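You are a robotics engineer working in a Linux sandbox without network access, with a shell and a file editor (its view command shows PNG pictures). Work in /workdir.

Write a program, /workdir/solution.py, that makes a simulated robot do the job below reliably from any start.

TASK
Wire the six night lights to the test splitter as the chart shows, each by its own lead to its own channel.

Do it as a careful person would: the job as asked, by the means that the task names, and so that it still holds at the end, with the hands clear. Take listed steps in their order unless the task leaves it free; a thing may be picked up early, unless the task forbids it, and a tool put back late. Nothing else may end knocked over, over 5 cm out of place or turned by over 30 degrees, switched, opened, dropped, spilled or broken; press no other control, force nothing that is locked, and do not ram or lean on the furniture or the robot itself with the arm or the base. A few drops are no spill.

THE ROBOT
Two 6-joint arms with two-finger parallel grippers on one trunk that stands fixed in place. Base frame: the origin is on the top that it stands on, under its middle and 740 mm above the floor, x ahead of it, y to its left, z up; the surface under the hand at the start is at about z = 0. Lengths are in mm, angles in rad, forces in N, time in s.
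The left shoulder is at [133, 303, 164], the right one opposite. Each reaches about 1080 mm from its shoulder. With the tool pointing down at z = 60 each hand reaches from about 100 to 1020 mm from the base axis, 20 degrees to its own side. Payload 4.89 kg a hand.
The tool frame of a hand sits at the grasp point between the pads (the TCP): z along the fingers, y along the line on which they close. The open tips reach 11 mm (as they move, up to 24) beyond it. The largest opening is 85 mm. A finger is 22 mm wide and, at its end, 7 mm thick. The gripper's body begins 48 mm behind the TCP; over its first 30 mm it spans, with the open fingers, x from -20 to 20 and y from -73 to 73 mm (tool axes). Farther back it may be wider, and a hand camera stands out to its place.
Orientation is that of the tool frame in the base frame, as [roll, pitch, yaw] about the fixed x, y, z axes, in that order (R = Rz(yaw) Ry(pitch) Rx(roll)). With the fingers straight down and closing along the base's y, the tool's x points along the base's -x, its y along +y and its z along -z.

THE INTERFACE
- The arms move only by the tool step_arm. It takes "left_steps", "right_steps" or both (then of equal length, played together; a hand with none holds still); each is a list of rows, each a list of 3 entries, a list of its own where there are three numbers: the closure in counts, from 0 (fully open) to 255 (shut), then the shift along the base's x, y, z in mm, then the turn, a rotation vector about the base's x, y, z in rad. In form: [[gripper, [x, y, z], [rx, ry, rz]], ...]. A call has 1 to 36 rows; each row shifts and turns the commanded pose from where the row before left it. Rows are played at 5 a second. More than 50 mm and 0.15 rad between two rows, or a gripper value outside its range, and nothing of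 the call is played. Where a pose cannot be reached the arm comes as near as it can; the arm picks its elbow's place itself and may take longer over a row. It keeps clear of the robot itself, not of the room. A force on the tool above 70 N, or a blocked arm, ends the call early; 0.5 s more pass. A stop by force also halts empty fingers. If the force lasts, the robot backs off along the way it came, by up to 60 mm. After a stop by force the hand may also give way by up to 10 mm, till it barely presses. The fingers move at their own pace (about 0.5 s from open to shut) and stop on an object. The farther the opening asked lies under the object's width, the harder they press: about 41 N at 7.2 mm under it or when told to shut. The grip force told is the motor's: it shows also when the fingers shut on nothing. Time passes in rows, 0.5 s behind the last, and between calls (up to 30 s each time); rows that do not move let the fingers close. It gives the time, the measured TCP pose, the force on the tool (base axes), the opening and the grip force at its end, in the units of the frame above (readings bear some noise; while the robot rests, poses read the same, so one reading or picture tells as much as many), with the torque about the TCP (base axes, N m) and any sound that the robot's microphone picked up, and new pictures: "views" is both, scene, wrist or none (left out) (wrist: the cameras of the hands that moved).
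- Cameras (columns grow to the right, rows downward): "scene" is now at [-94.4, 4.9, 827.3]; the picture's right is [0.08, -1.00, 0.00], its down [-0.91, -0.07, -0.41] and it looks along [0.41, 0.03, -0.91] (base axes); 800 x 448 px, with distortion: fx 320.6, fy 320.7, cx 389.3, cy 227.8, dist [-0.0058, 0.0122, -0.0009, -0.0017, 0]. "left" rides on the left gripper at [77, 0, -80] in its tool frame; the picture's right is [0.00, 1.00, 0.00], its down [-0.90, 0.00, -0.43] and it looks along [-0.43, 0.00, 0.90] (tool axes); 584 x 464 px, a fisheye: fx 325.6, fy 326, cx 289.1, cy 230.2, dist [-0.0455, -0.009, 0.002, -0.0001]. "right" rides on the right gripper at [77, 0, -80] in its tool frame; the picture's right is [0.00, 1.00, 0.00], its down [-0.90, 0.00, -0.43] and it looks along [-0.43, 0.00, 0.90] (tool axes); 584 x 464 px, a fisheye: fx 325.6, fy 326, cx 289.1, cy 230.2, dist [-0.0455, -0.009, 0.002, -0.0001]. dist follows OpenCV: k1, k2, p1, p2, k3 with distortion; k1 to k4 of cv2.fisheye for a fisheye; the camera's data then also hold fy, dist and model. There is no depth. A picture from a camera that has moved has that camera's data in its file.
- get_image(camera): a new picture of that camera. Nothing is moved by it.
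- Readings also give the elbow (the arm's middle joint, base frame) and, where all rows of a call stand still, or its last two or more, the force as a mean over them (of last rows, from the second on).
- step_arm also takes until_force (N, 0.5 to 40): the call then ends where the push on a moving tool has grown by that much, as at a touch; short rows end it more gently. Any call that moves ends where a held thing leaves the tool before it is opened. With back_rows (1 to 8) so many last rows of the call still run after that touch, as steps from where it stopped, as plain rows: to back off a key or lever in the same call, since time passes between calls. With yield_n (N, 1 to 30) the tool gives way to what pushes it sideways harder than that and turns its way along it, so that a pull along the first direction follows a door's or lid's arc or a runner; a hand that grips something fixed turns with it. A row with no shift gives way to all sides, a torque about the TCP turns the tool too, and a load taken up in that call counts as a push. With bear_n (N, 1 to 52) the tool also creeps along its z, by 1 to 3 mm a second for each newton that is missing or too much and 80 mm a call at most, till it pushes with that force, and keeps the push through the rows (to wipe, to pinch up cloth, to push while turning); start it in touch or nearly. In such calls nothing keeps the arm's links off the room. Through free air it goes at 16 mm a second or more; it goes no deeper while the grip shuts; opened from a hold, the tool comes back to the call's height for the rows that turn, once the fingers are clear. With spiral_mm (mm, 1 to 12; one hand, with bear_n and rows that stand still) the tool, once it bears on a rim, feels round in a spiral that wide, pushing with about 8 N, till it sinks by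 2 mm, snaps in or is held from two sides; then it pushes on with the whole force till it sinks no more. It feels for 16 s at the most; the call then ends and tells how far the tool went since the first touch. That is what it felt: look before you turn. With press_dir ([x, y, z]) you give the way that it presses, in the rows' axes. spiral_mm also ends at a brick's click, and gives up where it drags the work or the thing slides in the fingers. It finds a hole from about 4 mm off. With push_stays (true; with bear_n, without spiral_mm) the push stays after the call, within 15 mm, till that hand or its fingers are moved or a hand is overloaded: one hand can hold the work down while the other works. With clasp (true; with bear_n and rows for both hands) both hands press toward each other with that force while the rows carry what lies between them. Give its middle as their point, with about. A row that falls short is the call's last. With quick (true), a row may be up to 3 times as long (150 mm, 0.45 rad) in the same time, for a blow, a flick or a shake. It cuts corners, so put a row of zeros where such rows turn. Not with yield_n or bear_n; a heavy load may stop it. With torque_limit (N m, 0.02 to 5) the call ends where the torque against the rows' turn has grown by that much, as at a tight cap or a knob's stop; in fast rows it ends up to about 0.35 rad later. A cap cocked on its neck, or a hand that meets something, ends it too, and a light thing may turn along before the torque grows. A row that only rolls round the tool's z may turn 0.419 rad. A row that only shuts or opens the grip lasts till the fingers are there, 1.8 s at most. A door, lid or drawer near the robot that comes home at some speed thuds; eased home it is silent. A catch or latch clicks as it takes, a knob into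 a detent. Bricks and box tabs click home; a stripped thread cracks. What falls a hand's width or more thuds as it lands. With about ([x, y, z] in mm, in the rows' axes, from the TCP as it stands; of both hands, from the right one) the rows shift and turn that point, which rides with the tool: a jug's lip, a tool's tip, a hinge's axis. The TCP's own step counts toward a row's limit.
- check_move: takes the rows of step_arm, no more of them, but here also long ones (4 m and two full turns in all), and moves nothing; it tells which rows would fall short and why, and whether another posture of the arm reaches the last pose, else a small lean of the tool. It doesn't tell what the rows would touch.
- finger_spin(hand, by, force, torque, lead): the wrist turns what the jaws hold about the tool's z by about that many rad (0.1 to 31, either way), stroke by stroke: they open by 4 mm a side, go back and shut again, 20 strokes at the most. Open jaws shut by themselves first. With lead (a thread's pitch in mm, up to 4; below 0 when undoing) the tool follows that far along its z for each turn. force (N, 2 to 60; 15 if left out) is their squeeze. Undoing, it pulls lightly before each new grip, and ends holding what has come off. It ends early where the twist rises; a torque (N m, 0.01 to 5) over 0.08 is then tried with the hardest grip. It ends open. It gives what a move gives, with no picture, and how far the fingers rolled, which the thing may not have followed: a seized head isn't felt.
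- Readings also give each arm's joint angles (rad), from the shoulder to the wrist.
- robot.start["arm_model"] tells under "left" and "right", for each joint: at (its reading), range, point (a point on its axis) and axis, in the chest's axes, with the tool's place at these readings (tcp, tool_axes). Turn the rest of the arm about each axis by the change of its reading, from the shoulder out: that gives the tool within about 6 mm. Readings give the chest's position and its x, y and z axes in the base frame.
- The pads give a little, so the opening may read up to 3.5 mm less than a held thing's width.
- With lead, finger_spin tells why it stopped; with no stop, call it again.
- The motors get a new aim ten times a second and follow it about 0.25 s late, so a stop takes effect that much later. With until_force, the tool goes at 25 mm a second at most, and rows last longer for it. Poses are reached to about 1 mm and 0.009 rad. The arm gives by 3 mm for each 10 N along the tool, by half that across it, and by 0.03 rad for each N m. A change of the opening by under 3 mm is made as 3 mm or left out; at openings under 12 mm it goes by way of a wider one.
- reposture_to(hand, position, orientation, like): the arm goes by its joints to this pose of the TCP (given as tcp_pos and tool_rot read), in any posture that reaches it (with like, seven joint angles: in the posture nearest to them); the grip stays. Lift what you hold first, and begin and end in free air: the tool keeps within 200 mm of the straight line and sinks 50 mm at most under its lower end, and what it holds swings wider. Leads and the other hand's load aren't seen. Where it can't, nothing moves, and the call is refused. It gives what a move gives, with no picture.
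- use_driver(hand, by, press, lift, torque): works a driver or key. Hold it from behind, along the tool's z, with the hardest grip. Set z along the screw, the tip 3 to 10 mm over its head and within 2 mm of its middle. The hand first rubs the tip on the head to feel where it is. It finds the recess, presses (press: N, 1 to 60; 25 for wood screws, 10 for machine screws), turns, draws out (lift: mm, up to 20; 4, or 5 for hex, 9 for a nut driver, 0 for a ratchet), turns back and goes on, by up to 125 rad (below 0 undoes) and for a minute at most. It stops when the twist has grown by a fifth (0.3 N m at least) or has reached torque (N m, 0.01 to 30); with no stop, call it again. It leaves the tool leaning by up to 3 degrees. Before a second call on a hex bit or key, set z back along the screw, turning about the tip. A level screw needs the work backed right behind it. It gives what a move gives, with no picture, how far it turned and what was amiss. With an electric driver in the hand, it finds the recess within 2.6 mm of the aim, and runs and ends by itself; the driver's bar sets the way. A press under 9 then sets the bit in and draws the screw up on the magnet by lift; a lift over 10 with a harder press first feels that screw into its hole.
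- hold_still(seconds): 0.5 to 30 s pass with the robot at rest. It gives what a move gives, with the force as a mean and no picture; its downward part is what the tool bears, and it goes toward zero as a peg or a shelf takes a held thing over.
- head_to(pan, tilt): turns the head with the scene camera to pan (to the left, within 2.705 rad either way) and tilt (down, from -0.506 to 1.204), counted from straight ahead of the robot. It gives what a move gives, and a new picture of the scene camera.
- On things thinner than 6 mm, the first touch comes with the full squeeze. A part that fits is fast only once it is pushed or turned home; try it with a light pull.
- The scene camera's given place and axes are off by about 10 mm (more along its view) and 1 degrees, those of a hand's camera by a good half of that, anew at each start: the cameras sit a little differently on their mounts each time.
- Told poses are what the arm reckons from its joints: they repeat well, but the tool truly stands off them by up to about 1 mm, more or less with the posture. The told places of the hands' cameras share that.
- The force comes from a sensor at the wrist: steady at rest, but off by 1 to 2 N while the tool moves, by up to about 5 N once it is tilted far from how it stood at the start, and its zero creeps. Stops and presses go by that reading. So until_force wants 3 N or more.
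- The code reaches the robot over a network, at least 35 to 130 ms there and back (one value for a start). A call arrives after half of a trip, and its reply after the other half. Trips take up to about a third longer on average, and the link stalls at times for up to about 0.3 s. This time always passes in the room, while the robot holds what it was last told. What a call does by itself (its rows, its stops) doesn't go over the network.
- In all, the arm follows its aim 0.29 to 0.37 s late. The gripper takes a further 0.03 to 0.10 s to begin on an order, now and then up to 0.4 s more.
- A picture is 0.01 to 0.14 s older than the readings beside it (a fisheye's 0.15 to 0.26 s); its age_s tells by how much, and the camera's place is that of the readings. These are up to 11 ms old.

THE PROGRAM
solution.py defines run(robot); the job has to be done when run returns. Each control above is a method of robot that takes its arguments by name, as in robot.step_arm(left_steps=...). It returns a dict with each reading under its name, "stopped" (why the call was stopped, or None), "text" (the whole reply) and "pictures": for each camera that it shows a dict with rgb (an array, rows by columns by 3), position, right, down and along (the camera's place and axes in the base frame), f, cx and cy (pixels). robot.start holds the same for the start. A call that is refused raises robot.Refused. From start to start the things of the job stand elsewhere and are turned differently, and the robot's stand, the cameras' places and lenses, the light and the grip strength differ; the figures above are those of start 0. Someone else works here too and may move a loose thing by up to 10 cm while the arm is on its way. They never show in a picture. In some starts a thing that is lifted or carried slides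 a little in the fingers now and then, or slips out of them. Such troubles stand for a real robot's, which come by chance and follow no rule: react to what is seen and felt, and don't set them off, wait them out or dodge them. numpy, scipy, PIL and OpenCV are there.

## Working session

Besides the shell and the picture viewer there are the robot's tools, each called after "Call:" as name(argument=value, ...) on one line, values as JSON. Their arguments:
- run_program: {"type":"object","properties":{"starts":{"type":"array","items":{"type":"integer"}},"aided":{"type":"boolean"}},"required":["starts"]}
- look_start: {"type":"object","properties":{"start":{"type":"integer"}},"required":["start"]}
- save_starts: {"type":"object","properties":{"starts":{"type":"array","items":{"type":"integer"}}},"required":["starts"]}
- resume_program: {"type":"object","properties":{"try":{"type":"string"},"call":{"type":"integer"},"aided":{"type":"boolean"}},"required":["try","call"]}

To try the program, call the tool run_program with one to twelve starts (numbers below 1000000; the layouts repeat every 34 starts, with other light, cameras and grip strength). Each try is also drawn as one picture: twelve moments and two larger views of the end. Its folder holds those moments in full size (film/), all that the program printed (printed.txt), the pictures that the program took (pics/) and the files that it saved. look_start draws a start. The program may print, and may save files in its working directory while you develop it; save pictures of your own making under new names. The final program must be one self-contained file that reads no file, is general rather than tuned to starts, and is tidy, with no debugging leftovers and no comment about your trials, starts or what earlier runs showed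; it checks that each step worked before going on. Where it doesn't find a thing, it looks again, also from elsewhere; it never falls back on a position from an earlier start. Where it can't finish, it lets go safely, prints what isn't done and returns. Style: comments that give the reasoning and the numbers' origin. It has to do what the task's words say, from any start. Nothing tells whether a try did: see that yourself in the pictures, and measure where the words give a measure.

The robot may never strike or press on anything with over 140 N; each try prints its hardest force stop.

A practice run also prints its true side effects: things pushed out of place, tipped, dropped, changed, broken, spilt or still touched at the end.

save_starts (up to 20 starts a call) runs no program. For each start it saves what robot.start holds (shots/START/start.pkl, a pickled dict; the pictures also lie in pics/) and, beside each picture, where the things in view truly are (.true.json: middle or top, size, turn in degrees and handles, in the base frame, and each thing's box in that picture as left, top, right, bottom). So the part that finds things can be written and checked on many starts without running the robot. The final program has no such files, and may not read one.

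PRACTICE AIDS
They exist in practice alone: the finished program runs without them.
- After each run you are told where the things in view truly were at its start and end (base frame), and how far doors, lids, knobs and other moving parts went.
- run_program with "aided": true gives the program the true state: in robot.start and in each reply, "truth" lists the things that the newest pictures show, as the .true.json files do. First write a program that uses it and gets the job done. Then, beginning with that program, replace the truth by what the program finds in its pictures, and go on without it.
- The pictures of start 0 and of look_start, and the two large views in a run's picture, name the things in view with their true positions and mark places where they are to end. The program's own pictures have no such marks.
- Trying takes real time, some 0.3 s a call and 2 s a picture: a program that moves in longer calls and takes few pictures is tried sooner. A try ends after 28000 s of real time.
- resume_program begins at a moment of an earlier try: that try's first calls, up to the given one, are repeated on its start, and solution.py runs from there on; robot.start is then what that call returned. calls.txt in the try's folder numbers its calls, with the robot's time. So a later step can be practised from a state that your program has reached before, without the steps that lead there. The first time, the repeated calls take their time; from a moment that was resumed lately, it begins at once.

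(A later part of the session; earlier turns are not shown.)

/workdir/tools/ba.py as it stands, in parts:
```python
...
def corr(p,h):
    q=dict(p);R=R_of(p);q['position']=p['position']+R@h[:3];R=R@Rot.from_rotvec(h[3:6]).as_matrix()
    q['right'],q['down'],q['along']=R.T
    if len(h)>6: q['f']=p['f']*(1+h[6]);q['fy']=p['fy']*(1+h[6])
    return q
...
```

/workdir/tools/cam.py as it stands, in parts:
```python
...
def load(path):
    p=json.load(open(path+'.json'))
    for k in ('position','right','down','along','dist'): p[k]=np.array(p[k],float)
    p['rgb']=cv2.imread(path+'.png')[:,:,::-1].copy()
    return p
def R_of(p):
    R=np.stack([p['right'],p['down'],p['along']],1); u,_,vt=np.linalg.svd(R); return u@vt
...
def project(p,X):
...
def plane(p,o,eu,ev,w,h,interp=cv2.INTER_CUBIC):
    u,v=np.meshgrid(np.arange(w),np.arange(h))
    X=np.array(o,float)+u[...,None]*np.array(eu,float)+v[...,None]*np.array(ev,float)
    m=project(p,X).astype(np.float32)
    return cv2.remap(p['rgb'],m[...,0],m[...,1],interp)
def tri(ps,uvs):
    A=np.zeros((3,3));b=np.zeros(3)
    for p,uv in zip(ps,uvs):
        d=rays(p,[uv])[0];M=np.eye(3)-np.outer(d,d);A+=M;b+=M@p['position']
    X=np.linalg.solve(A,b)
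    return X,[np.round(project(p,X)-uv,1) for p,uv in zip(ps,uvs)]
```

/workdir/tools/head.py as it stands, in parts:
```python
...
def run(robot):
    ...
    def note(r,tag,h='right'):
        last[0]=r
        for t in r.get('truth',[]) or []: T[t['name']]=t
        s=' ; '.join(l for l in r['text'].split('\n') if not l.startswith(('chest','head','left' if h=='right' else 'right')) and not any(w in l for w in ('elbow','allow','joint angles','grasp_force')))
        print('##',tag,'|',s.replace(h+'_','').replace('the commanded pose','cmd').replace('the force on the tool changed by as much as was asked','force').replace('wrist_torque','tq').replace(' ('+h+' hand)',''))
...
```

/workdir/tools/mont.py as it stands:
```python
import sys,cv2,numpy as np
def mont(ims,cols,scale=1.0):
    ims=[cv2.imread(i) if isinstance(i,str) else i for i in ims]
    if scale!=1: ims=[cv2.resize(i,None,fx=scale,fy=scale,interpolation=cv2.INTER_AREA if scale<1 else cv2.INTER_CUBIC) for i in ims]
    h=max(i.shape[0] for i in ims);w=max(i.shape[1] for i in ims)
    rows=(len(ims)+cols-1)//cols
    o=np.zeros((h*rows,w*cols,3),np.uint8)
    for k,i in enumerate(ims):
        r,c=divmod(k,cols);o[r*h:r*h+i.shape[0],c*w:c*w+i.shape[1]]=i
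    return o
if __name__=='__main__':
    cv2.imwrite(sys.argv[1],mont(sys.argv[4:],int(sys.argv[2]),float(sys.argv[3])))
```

```bash
cd /workdir; python3 - <<'E'
import sys;sys.path.insert(0,'tools')
from cam import *
from mont import mont
from ba import corr
from scipy.spatial.transform import Rotation as Rot
h=np.load('v/h0.npy')
p=corr(load('runs/003_start0/pics/002_right'),h)
tcp=np.array([330.1,31.6,300.6]);R=np.diag([-1.,1,-1])
im=cv2.resize(p['rgb'][280:464,:,::-1],None,fx=3,fy=3,interpolation=cv2.INTER_CUBIC)
im=(255*(im/255.)**.6).astype(np.uint8)
for s in (-1,1):
    for x in (-11,11):
        for y in (42.6,49.6):
            for z in (11,-26.5):
                u=project(p,tcp+R@[x,s*y,z]);cv2.circle(im,(int(u[0]*3+1),int((u[1]-280)*3+1)),2,(0,0,255),-1)
cv2.imwrite('v/a.png',im)
cv2.imwrite('v/b.png',mont([f'shots/{s}/pics/000_right.png' for s in range(1,25)],6,.55))
for s in range(0,8):
    p=load(f'shots/{s}/pics/000_right');print(p['f'],p['fy'],p['cx'],p['cy'],p['dist'],p['rgb'].shape)
    p=load(f'shots/{s}/pics/000_left');st=pickle.load(open(f'shots/{s}/start.pkl','rb'))
    R=Rot.from_euler('xyz',st['left_tool_rot']).as_matrix();print('   ',p['f'],R.T@(p['position']-st['left_tcp_pos']),R.T@p['along'],R.T@p['right'])
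E
```

```text
325.6 326.0 289.1 230.2 [-0.05 -0.01  0.   -0.  ] (464, 584, 3)
    325.6 [ 77.2    0.69 -78.6 ] [-0.43 -0.    0.9 ] [0. 1. 0.]
325.6 326.0 289.1 230.2 [-0.05 -0.01  0.   -0.  ] (464, 584, 3)
    325.6 [ 76.9    0.52 -79.  ] [-0.43  0.    0.9 ] [0. 1. 0.]
325.6 326.0 289.1 230.2 [-0.05 -0.01  0.   -0.  ] (464, 584, 3)
    325.6 [ 76.5    0.28 -78.5 ] [-0.43 -0.    0.9 ] [-0.  1.  0.]
325.6 326.0 289.1 230.2 [-0.05 -0.01  0.   -0.  ] (464, 584, 3)
    325.6 [ 76.4   -0.16 -79.1 ] [-0.43  0.    0.9 ] [ 0.  1. -0.]
325.6 326.0 289.1 230.2 [-0.05 -0.01  0.   -0.  ] (464, 584, 3)
    325.6 [ 77.14  -0.   -79.25] [-0.43  0.    0.9 ] [-0.  1. -0.]
325.6 326.0 289.1 230.2 [-0.05 -0.01  0.   -0.  ] (464, 584, 3)
    325.6 [ 77.1    0.08 -78.9 ] [-0.43 -0.    0.9 ] [-0.  1.  0.]
325.6 326.0 289.1 230.2 [-0.05 -0.01  0.   -0.  ] (464, 584, 3)
    325.6 [ 77.6   -0.08 -78.7 ] [-0.43  0.    0.9 ] [ 0.  1. -0.]
325.6 326.0 289.1 230.2 [-0.05 -0.01  0.   -0.  ] (464, 584, 3)
    325.6 [ 77.3   -0.41 -79.1 ] [-0.43 -0.    0.9 ] [0. 1. 0.]
```

View /workdir/v/a.png

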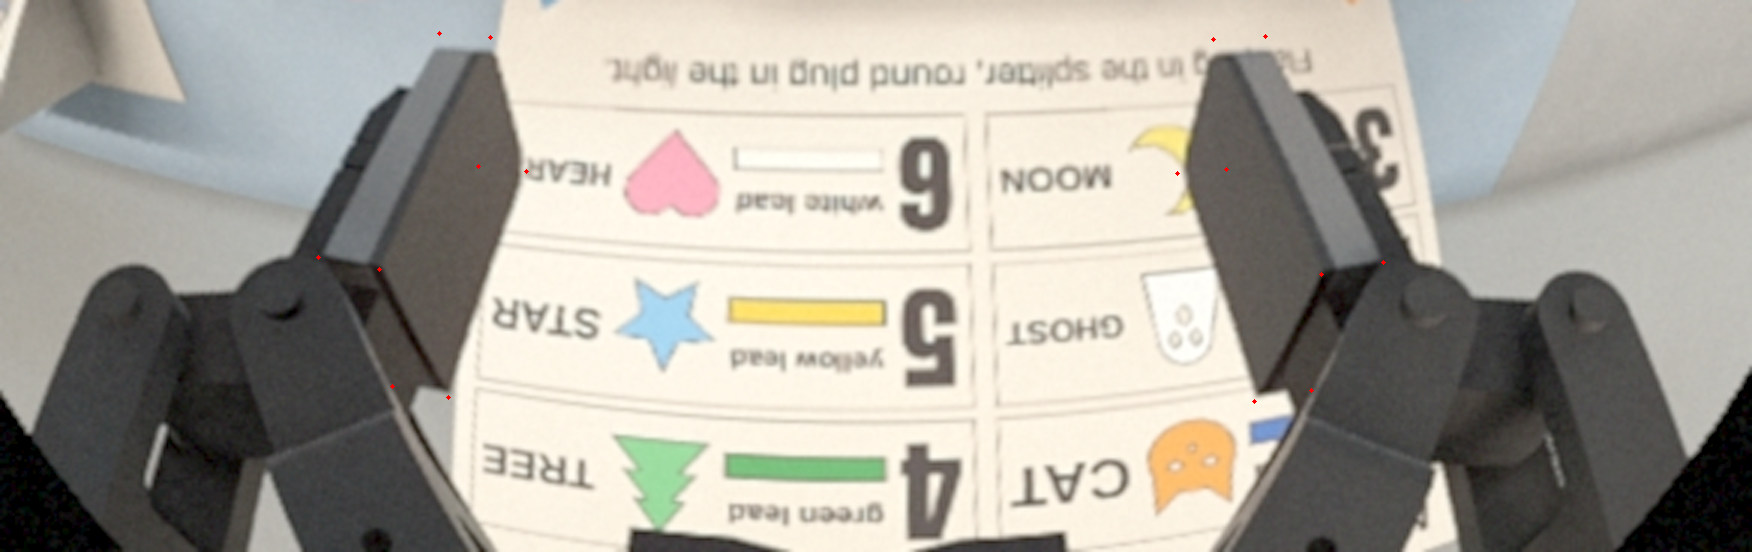

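View /workdir/v/b.png

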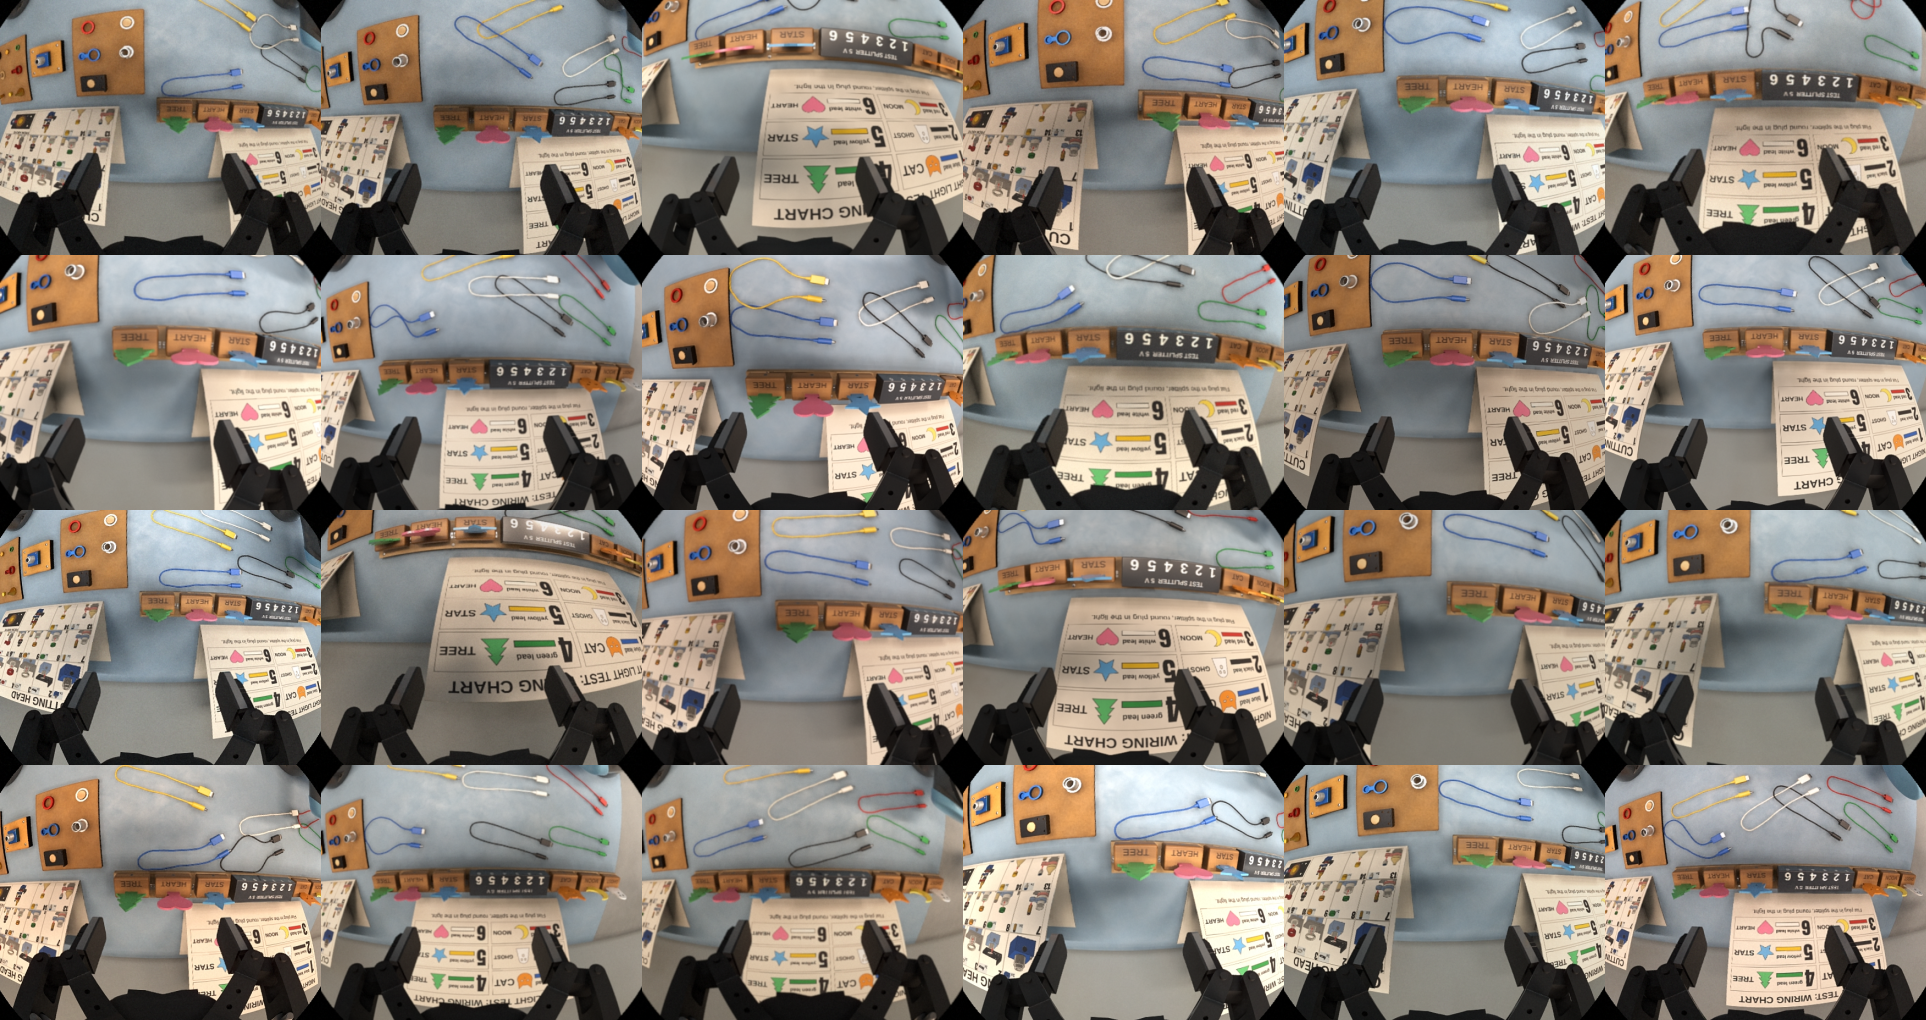

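```bash
cd /workdir; python3 - <<'E'
import sys,re;sys.path.insert(0,'tools')
from cam import *
from mont import mont
from ba import corr
from scipy.spatial.transform import Rotation as Rot
h=np.load('v/h0.npy')
D='runs/003_start0/pics/'
P={n:corr(load(D+n+'_right'),h) for n in ['000','002','004','006','009','011','013','016','018','025']}
# told camera relative to told tcp within one run
txt=open('runs/003_start0/printed.txt').read()
pos=re.findall(r'right_tcp_pos: (\[.*\])',txt);rot=re.findall(r'right_tool_rot: (\[.*\])',txt)
for n,a,b in zip(['002','004','006','009','011','013','016','018','021','023','025'],pos,rot):
    p=load(D+n+'_right');R=Rot.from_euler('xyz',eval(b)).as_matrix();print(n,R.T@(p['position']-eval(a)),R.T@R_of(p)[:,2]*100,R.T@R_of(p)[:,0]*100)
# chart corners
print('chart',tri([P['000'],P['002']],[(157,165),(171,263)]),tri([P['000'],P['002']],[(481,168),(443,262)]))
print('4',tri([P['000'],P['002']],[(191,363),(221,409)]))
print('star',tri([P['000'],P['002']],[(200,291),(222,388-4)]))
print('heart',tri([P['000'],P['002']],[(208,232),(224,338)]))
S=load('runs/003_start0/pics/000_scene')
print('top',tri([P['000'],S],[(111,430),(461,58)]))
print('startip',tri([P['011'],P['025']],[(903-584,914-464),(1052-584,1717-1392)]))
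print('treetip',tri([P['013'],P['025']],[(1352-1168,917-464),(786-584,1759-1392)]))
def grid(im,u0,v0,s,su,sv):
    im=im[:,:,::-1].copy()
    for k in range(0,im.shape[1],int(10*s)): 
        cv2.line(im,(k,0),(k,6 if k%(50*s) else 14),(0,0,255))
        if k%(50*s)==0: cv2.putText(im,'%d'%(u0+su*k/s),(k,26),0,.45,(0,0,255))
    for k in range(0,im.shape[0],int(10*s)): cv2.line(im,(0,k),(8,k),(0,0,255));cv2.putText(im,'%d'%(v0+sv*k/s),(10,k+4),0,.4,(0,0,255))
    return im
ims=[grid(plane(P[n],(394.5,80.7+u,70),(0,-.25,0),(0,0,-.25),1600,300),u,70,4,-1,-1) for n,u in (('009',200),('011',0))]
ims.append(grid(plane(P['002'],(480,80.7+400,53),(0,-.5,0),(-.5,0,0),1600,240),400,480-394.5,2,-1,-1))
cv2.imwrite('v/a.png',mont(ims,1))
E
```

```text
002 [ 77.4  -0.2 -80. ] [-42.96  -0.03  90.3 ] [  0.14 100.     0.1 ]
004 [ 77.    0.  -80.2] [-42.97  -0.01  90.3 ] [  0.18 100.     0.09]
006 [ 77.1   0.  -80.1] [-42.95  -0.05  90.31] [  0.15 100.     0.13]
009 [ 77.21   0.01 -80.18] [-42.96   0.01  90.3 ] [  0.17 100.     0.07]
011 [ 77.3    0.25 -79.88] [-42.99  -0.    90.29] [  0.14 100.     0.07]
013 [ 77.29   0.2  -80.1 ] [-42.88   0.12  90.34] [  0.11 100.    -0.09]
016 [ 77.06   0.11 -80.15] [-42.96  -0.04  90.3 ] [  0.08 100.     0.08]
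018 [ 76.69   0.27 -79.77] [-42.96   0.13  90.3 ] [  0.05 100.    -0.12]
021 [ 76.9    0.59 -79.89] [-43.04   0.16  90.27] [  0.03 100.    -0.16]
023 [ 76.91   0.33 -79.77] [-42.97   0.11  90.3 ] [  0.01 100.    -0.11]
025 [ 77.04   0.29 -80.17] [-42.85  -0.11  90.35] [  0.15 100.     0.19]
chart (array([ 486.06, -132.27,   -4.49]), [array([-0.6,  0.1]), array([ 0.5, -0.1])]) (array([467.2 , 258.26,  37.97]), [array([-9.3, -4.3]), array([8. , 4.1])])
4 (array([734.47, -87.74,  81.43]), [array([ 7.5, -4.1]), array([-6. ,  3.4])])
star (array([573.84, -46.08, 136.39]), [array([ 1.1, -0.2]), array([-0.9,  0.2])])
heart (array([533.06, -43.35,  93.78]), [array([ 0.2, -0. ]), array([-0.2,  0. ])])
top (array([ 641.73, -120.93,  264.68]), [array([-1.1, -2.3]), array([-0.3, -0.9])])
startip (array([404.24, -67.17, 120.74]), [array([10.3,  5.7]), array([-7.2, -0.9])])
treetip (array([ 430.06, -257.1 ,  128.86]), [array([0.5, 0. ]), array([-0.4, -0.1])])
```

View /workdir/v/a.png

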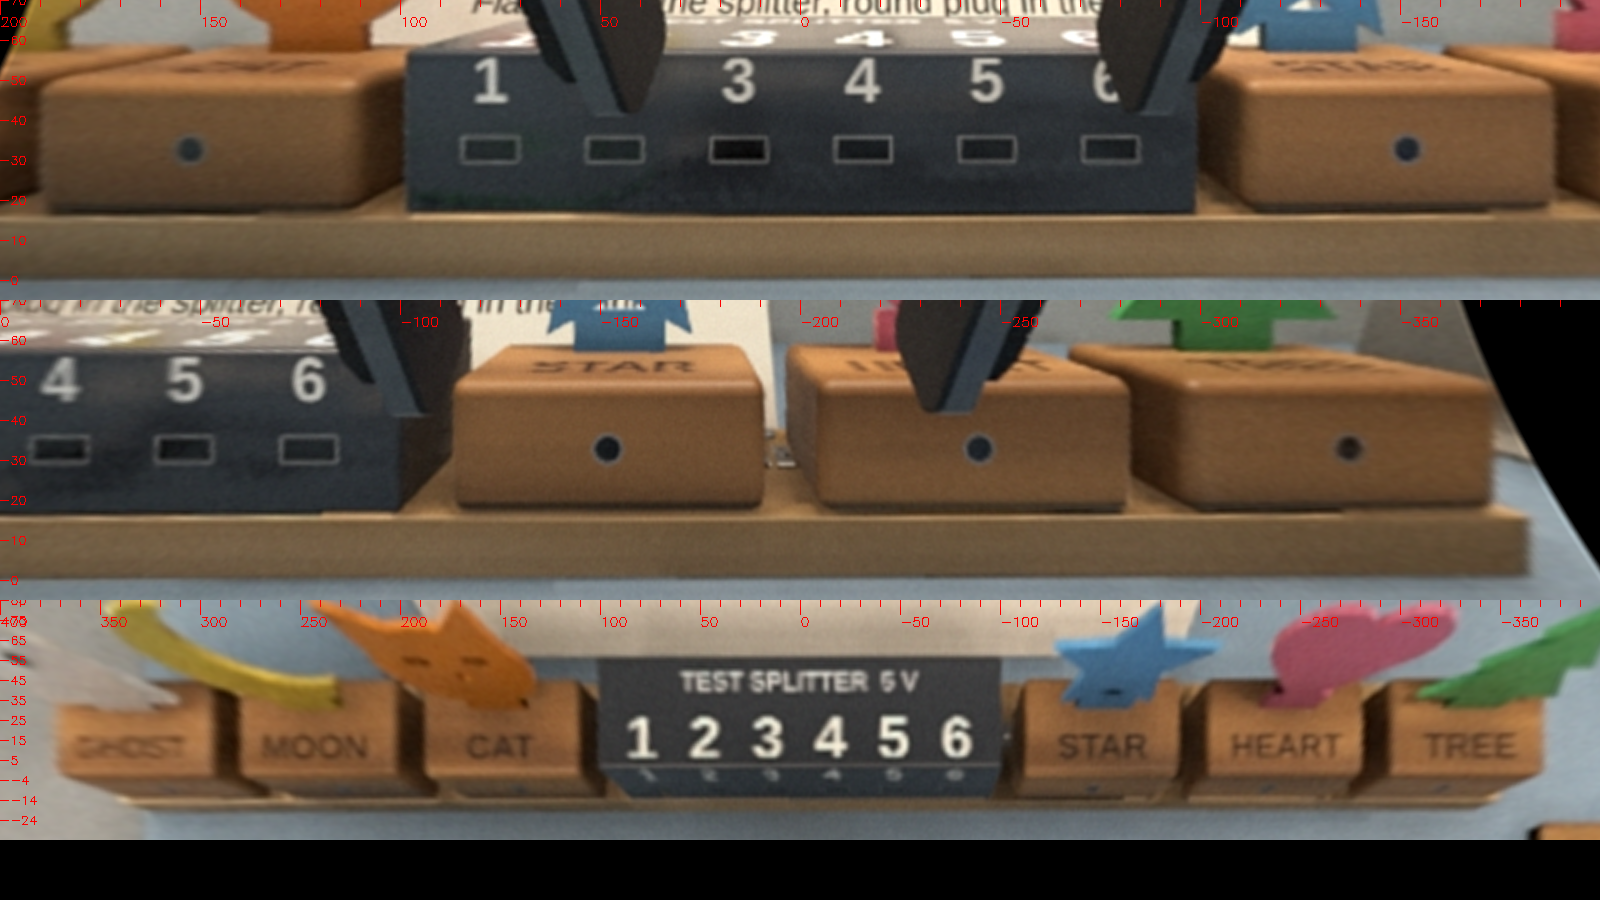

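```bash
cd /workdir; grep -A8 "## above \[360" runs/004_start0/printed.txt | sed 's/right_//g; s/joint angles: [^;]*;*//; s/grasp_force/gf/; s/the commanded pose.*//' | cut -c1-260; python3 tools/mont.py v/a.png 3 1 runs/004_start0/pics/{037,042}_right.png runs/007_start0/pics/{054,061,066,067}_right.png
```

```text
## above [360. -77. 100.] | clock: 71.2 ; tcp_pos: [359.9, -77.2, 100.8] ; tool_rot: [-3.136, -0.005, 2.37] ; ft_force: [0.1, -0.4, 0.3] ; wrist_torque: [0.05, 0.02, 0.0] ; width: 29.6 ; gf: 0.0 ; 
   TRUE blue round plug [360.0, -77.0, 6.0] 46.0 90
## near [359.28 -76.31  35.  ] | clock: 72.4 ; tcp_pos: [359.4, -77.2, 34.8] ; tool_rot: [-3.141, 0.002, 2.372] ; ft_force: [0.0, 0.0, 0.0] ; wrist_torque: [0.0, 0.0, 0.0] ; width: 29.6 ; gf: 0.0 ; 
## touch [359.28 -76.31  18.  ] | clock: 73.9 ; tcp_pos: [359.5, -76.3, 28.9] ; tool_rot: [3.14, 0.002, 2.372] ; ft_force: [-0.3, -0.3, 0.0] ; wrist_torque: [0.02, -0.03, 0.0] ; width: 29.6 ; gf: 0.0 ;  stopped in row 5 (right hand): the force on the tool chan
## back [359.28 -76.31  25.5 ] | clock: 74.9 ; tcp_pos: [359.9, -76.2, 28.5] ; tool_rot: [3.129, 0.004, 2.379] ; ft_force: [0.0, -2.2, 6.2] ; wrist_torque: [0.16, -0.25, -0.06] ; width: 29.6 ; gf: 0.2 ; 
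## grip | clock: 76.5 ; tcp_pos: [359.4, -75.9, 27.8] ; tool_rot: [3.138, 0.006, 2.379] ; ft_force: [1.2, -0.3, 6.6] ; mean force: [0.88, 0.1, 6.02] ; wrist_torque: [0.11, 0.03, 0.0] ; width: 11.5 ; gf: 40.4 ; 
   TRUE blue round plug [361.0, -77.0, 6.0] 46.0 90
## lift [359.28 -76.31  90.  ] | clock: 77.6 ; tcp_pos: [358.9, -77.1, 87.6] ; tool_rot: [-3.135, -0.005, 2.37] ; ft_force: [0.1, 0.3, 0.0] ; wrist_torque: [-0.04, 0.0, -0.01] ; width: 11.5 ; gf: 40.5 ; 
## carry [330.  232.7  90. ] | clock: 80.0 ; tcp_pos: [329.8, 233.1, 90.0] ; tool_rot: [-3.138, -0.003, -3.14] ; ft_force: [0.5, -0.2, -0.2] ; wrist_torque: [0.02, 0.07, -0.01] ; width: 11.5 ; gf: 41.0 ; 
```

View /workdir/v/a.png

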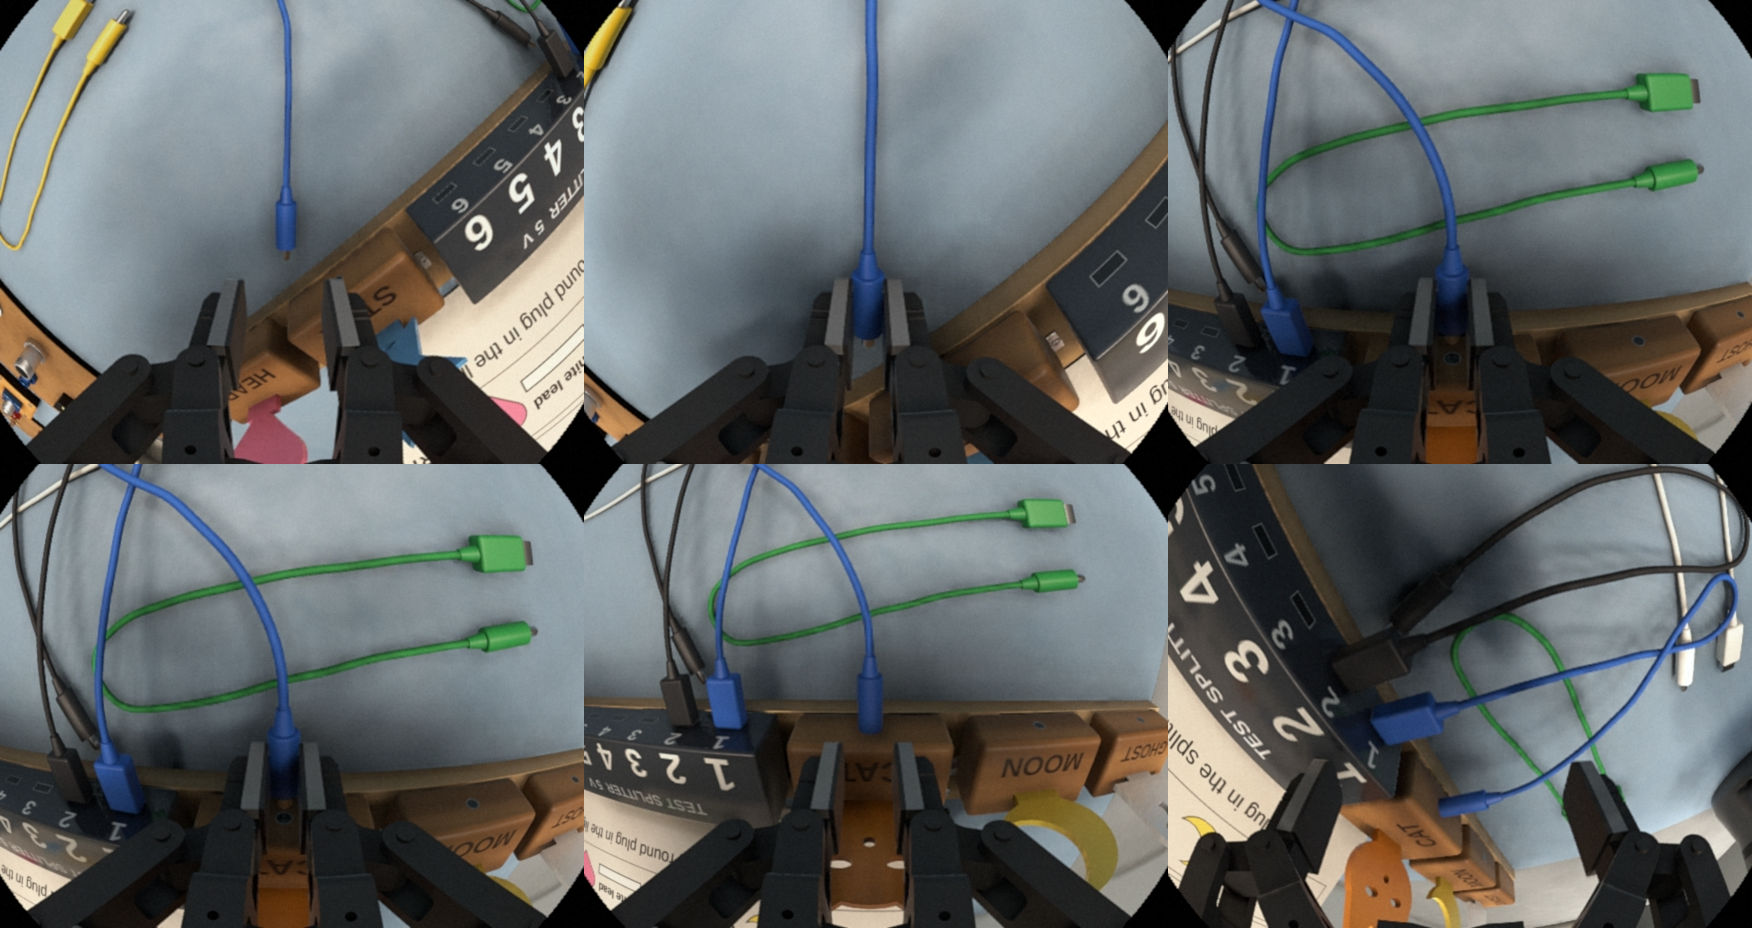

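```bash
mkdir -p /workdir/src; cd /workdir; cat > src/a_head.py <<'E'
"""Wire six night lights to the test splitter as the chart shows.

The head camera finds the rail with the splitter and reads the chart.  Then, over and over:
look at the leads, choose a plug, take it from above, carry it to its socket and push it in
till it snaps.  A plug that can't be taken where it lies is first towed clear by its own cord.

Lengths are in mm, forces in N and angles in rad, in the base frame unless said otherwise.
The sizes of the rail, the plugs and the fingers were measured in hand-camera pictures.
"""
import cv2
import numpy as np
from scipy import ndimage
from scipy.optimize import least_squares, linear_sum_assignment
from scipy.spatial.transform import Rotation

# The rail, in its own frame: u runs to the left from the splitter's middle and d from the
# sockets' common front face toward the robot.
PORT_U = 31.0 * (2.5 - np.arange(6))             # channels 1 to 6
LIGHT_U = np.array([338.0, 245.0, 152.0, -152.0, -245.0, -338.0])
SOCKET_Z = 33.0
RAIL_HALF, RAIL_TOP = 382.0, 57.0                # the splitter is the rail's highest block
FIGURE_D, FIGURE_TOP = -36.0, 130.0              # the lights' flat figures stand behind the face

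# A plug, along its axis from the middle of its body.
BODY_HALF, TIP_END, SLEEVE_END = 13.5, 22.5, -23.5
PLUG_WIDTH = {"flat": 17.0, "round": 12.0}
PLUG_HEIGHT = {"flat": 11.0, "round": 12.0}
CORD_RADIUS, CORD_LENGTH = 2.0, 385.0

UP = np.array([0.0, 0.0, 1.0])


def heading(yaw):
    return np.array([np.cos(yaw), np.sin(yaw), 0.0])


def beside(yaw):
    return np.array([-np.sin(yaw), np.cos(yaw), 0.0])


def wrap(angle):
    return (angle + np.pi) % (2 * np.pi) - np.pi


def norm(vectors):
    return np.linalg.norm(vectors, axis=-1)


def sample(image, pixels):
    """Bilinear values of a float image at an array of (column, row) pairs."""
    pixels = np.asarray(pixels, np.float32)
    flat = pixels.reshape(-1, 2)
    grid = np.resize(flat, (len(flat) // 1024 + 1, 1024, 2))     # remap wants sides under 32767
    values = cv2.remap(image, grid[..., 0], grid[..., 1], cv2.INTER_LINEAR)
    return values.reshape(-1, *image.shape[2:])[:len(flat)].reshape(pixels.shape[:-1] + image.shape[2:])


class View:
    """A picture with its camera; mount is the correction (shift, turn) in the camera's axes."""

    def __init__(self, picture, mount=np.zeros(6)):
        self.picture = picture
        self.rgb = np.asarray(picture["rgb"], np.float32)
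        told = np.column_stack([picture[key] for key in ("right", "down", "along")])
        self.position = np.asarray(picture["position"], float) + told @ mount[:3]
        self.axes = told @ Rotation.from_rotvec(mount[3:]).as_matrix()
        self.focus = np.array([picture["f"], picture.get("fy", picture["f"])])
        self.centre = np.array([picture["cx"], picture["cy"]])
        self.dist = np.asarray(picture.get("dist", np.zeros(5)), float)
        self.fisheye = picture.get("model") == "fisheye"

    def project(self, points):
        x, y, z = np.moveaxis((np.asarray(points, float) - self.position) @ self.axes, -1, 0)
        k = self.dist
        if self.fisheye:
            radius = np.maximum(np.hypot(x, y), 1e-9)
            angle = np.minimum(np.arctan2(radius, z), 1.5)       # the lens formula folds back beyond
            square = angle * angle
            scale = angle * (1 + square * (k[0] + square * (k[1] + square * (k[2] + square * k[3])))) / radius
            x, y = x * scale, y * scale
        else:
            x, y = x / np.maximum(z, 1.0), y / np.maximum(z, 1.0)
            square = x * x + y * y
            scale = 1 + square * (k[0] + square * (k[1] + square * k[4]))
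            x, y = (x * scale + 2 * k[2] * x * y + k[3] * (square + 2 * x * x),
                    y * scale + 2 * k[3] * x * y + k[2] * (square + 2 * y * y))
        return np.stack([x, y], -1) * self.focus + self.centre

    def colours(self, points):
        return sample(self.rgb, self.project(points))

    def slide_to_height(self, points, z):
        """Where the lines of sight through these points reach the height z."""
        rays = np.asarray(points, float) - self.position
        return self.position + rays * ((z - self.position[2]) / rays[..., 2:])


class Rail:
    """The rail's place: the middle of the splitter's front foot, and the way into the sockets."""

    def __init__(self, x, y, yaw):
        self.origin, self.yaw = np.array([x, y, 0.0]), yaw

    def point(self, u, d, z):
        u, d, z = (np.asarray(value, float)[..., None] for value in (u, d, z))
        return self.origin + u * beside(self.yaw) - d * heading(self.yaw) + z * UP

    def local(self, points):
        offset = np.asarray(points, float) - self.origin
        return offset @ beside(self.yaw), -offset @ heading(self.yaw)


E
cat > src/b_rail.py <<'E'
def find_rail(view):
    """The rail in a head picture, to about 15 mm: a dark block with three wooden ones a side."""
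    step = 3.0
    u, d = np.meshgrid(np.arange(-1100, 1100, step), np.arange(-350, 250, step))
    block_u, block_d = np.meshgrid(np.arange(-420, 421, step), np.arange(-57, 58, step))
    on_top = (block_d < 12) & (block_d > -30)     # tops and front faces, short of the figures
    lights = on_top & (np.abs(block_u[..., None] - LIGHT_U).min(-1) < 36)
    splitter = (block_d < 15) & (block_d > -52) & (np.abs(block_u) < 95)
    around = ((block_d > 38) | (np.abs(block_u) > 395) & on_top
              | (block_d < -48) & (np.abs(block_u) > 250))
    best = (-np.inf, None)
    for yaw in np.radians(np.arange(-20, 20.1, 1.0)):
        frame = Rail(400.0, 200.0, yaw)
        rgb = view.colours(frame.point(u, d, RAIL_TOP - 4)) + 4
        bright = rgb.sum(-1)
        warmth = np.log(rgb[..., 0] / rgb[..., 2])
        wood = np.clip((warmth - 0.35) / 0.3, 0, 1) * (rgb[..., 0] > 1.15 * rgb[..., 1])
        dark = np.clip(2.0 - 2.5 * bright / np.percentile(bright, 75), 0, 1) * (1 - wood) * (bright > 13)
        score = sum(cv2.matchTemplate(image.astype(np.float32), weights.astype(np.float32), cv2.TM_CCORR)
                    for image, weights in ((wood, lights / lights.sum() - around / around.sum()
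                                            - 0.5 * splitter / splitter.sum()),
                                           (dark, 0.5 * splitter / splitter.sum() - 0.3 * around / around.sum())))
        row, column = np.unravel_index(score.argmax(), score.shape)
        if score.max() > best[0]:
            x, y, _ = frame.point(u[0, column] - block_u[0, 0], d[row, 0] - block_d[0, 0], 0)
            best = (score.max(), Rail(x, y, yaw))
    return best


E
cat > tools/lib.py <<'E'
import glob,sys
sys.path.insert(0,'/workdir/tools')
exec(''.join(open(f).read() for f in sorted(glob.glob('/workdir/src/[a-y]_*.py'))))
from cam import load
from mont import mont
import pickle,json,time,re
np.set_printoptions(precision=2,suppress=True,linewidth=160)
def bgr(a): return np.clip(a,0,255).astype(np.uint8)[:,:,::-1].copy()
def truth(path):
    return {t['name']:t for t in json.load(open(path+'.true.json'))['things']}
E
python3 - <<'E'
import sys;sys.path.insert(0,'tools')
from lib import *
ims=[];R={}
for s in range(34):
    t=time.time();v=View(load(f'shots/{s}/pics/000_scene'));sc,r=find_rail(v);R[s]=(r.origin[0],r.origin[1],r.yaw)
    print(s,round(sc,2),r.origin[:2],round(np.degrees(r.yaw),1),round(time.time()-t,1),end=' | ' if s%3<2 else '\n')
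    u,d=np.meshgrid(np.arange(420,-420,-1.8),np.arange(-120,60,1.8))
    im=bgr(v.colours(r.point(u,d,53)))
    u,w=np.meshgrid(np.arange(420,-420,-1.8),np.arange(330,0,-2.5))
    c=bgr(v.colours(r.point(u,-90-w*.5,w*.866)))
    im=np.vstack([c,im]);cv2.putText(im,str(s),(5,20),0,.6,(0,0,255),2);ims.append(im)
cv2.imwrite('v/a.png',mont(ims[:32],4));pickle.dump(R,open('v/rails.pkl','wb'))
E
```

```text
0 1.32 [393.  96.] 0.0 1.1 | 1 0.98 [455.15 421.  ] 1.0 1.0 | 2 1.1 [399. 309.] 0.0 1.1
3 1.32 [430.65 122.45] -1.0 1.1 | 4 0.84 [377.34 476.38] 2.0 1.2 | 5 1.01 [437.29 329.13] 3.0 1.1
6 1.33 [453. 162.] 0.0 1.0 | 7 1.02 [437.21 326.37] -1.0 1.1 | 8 1.29 [435. 150.] 0.0 1.1
9 0.91 [429.57 339.54] 1.0 1.1 | 10 1.34 [435. 132.] 0.0 0.9 | 11 1.3 [435. 279.] 0.0 0.9
12 1.13 [422.   314.63] -1.0 1.0 | 13 0.77 [378. 393.] 0.0 0.8 | 14 1.29 [391.03  87.14] -1.0 1.0
15 1.01 [407.58 359.83] -2.0 1.0 | 16 1.27 [414.  72.] 0.0 0.8 | 17 1.0 [430.98 428.06] -2.0 0.9
18 1.34 [444. 420.] 0.0 1.2 | 19 1.13 [426.99 315.49] 1.0 1.0 | 20 1.32 [433.86 134.4 ] -1.0 1.2
21 1.31 [444. 117.] 0.0 1.0 | 22 0.98 [417. 429.] 0.0 1.0 | 23 0.73 [398.69 435.25] 3.0 1.1
24 1.33 [447. 120.] 0.0 1.0 | 25 0.72 [389.86 431.79] 3.0 1.0 | 26 1.32 [393.  90.] 0.0 1.0
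27 1.24 [392.34  65.85] 1.0 0.9 | 28 0.8 [439.33 334.45] 2.0 0.8 | 29 1.19 [449.14 346.37] -2.0 0.9
30 1.32 [441. 105.] 0.0 0.9 | 31 1.32 [421.86 134.61] -1.0 0.9 | 32 0.98 [454.99 429.99] 1.0 1.0
33 1.35 [433.08 138.57] 1.0 0.9 | 
```

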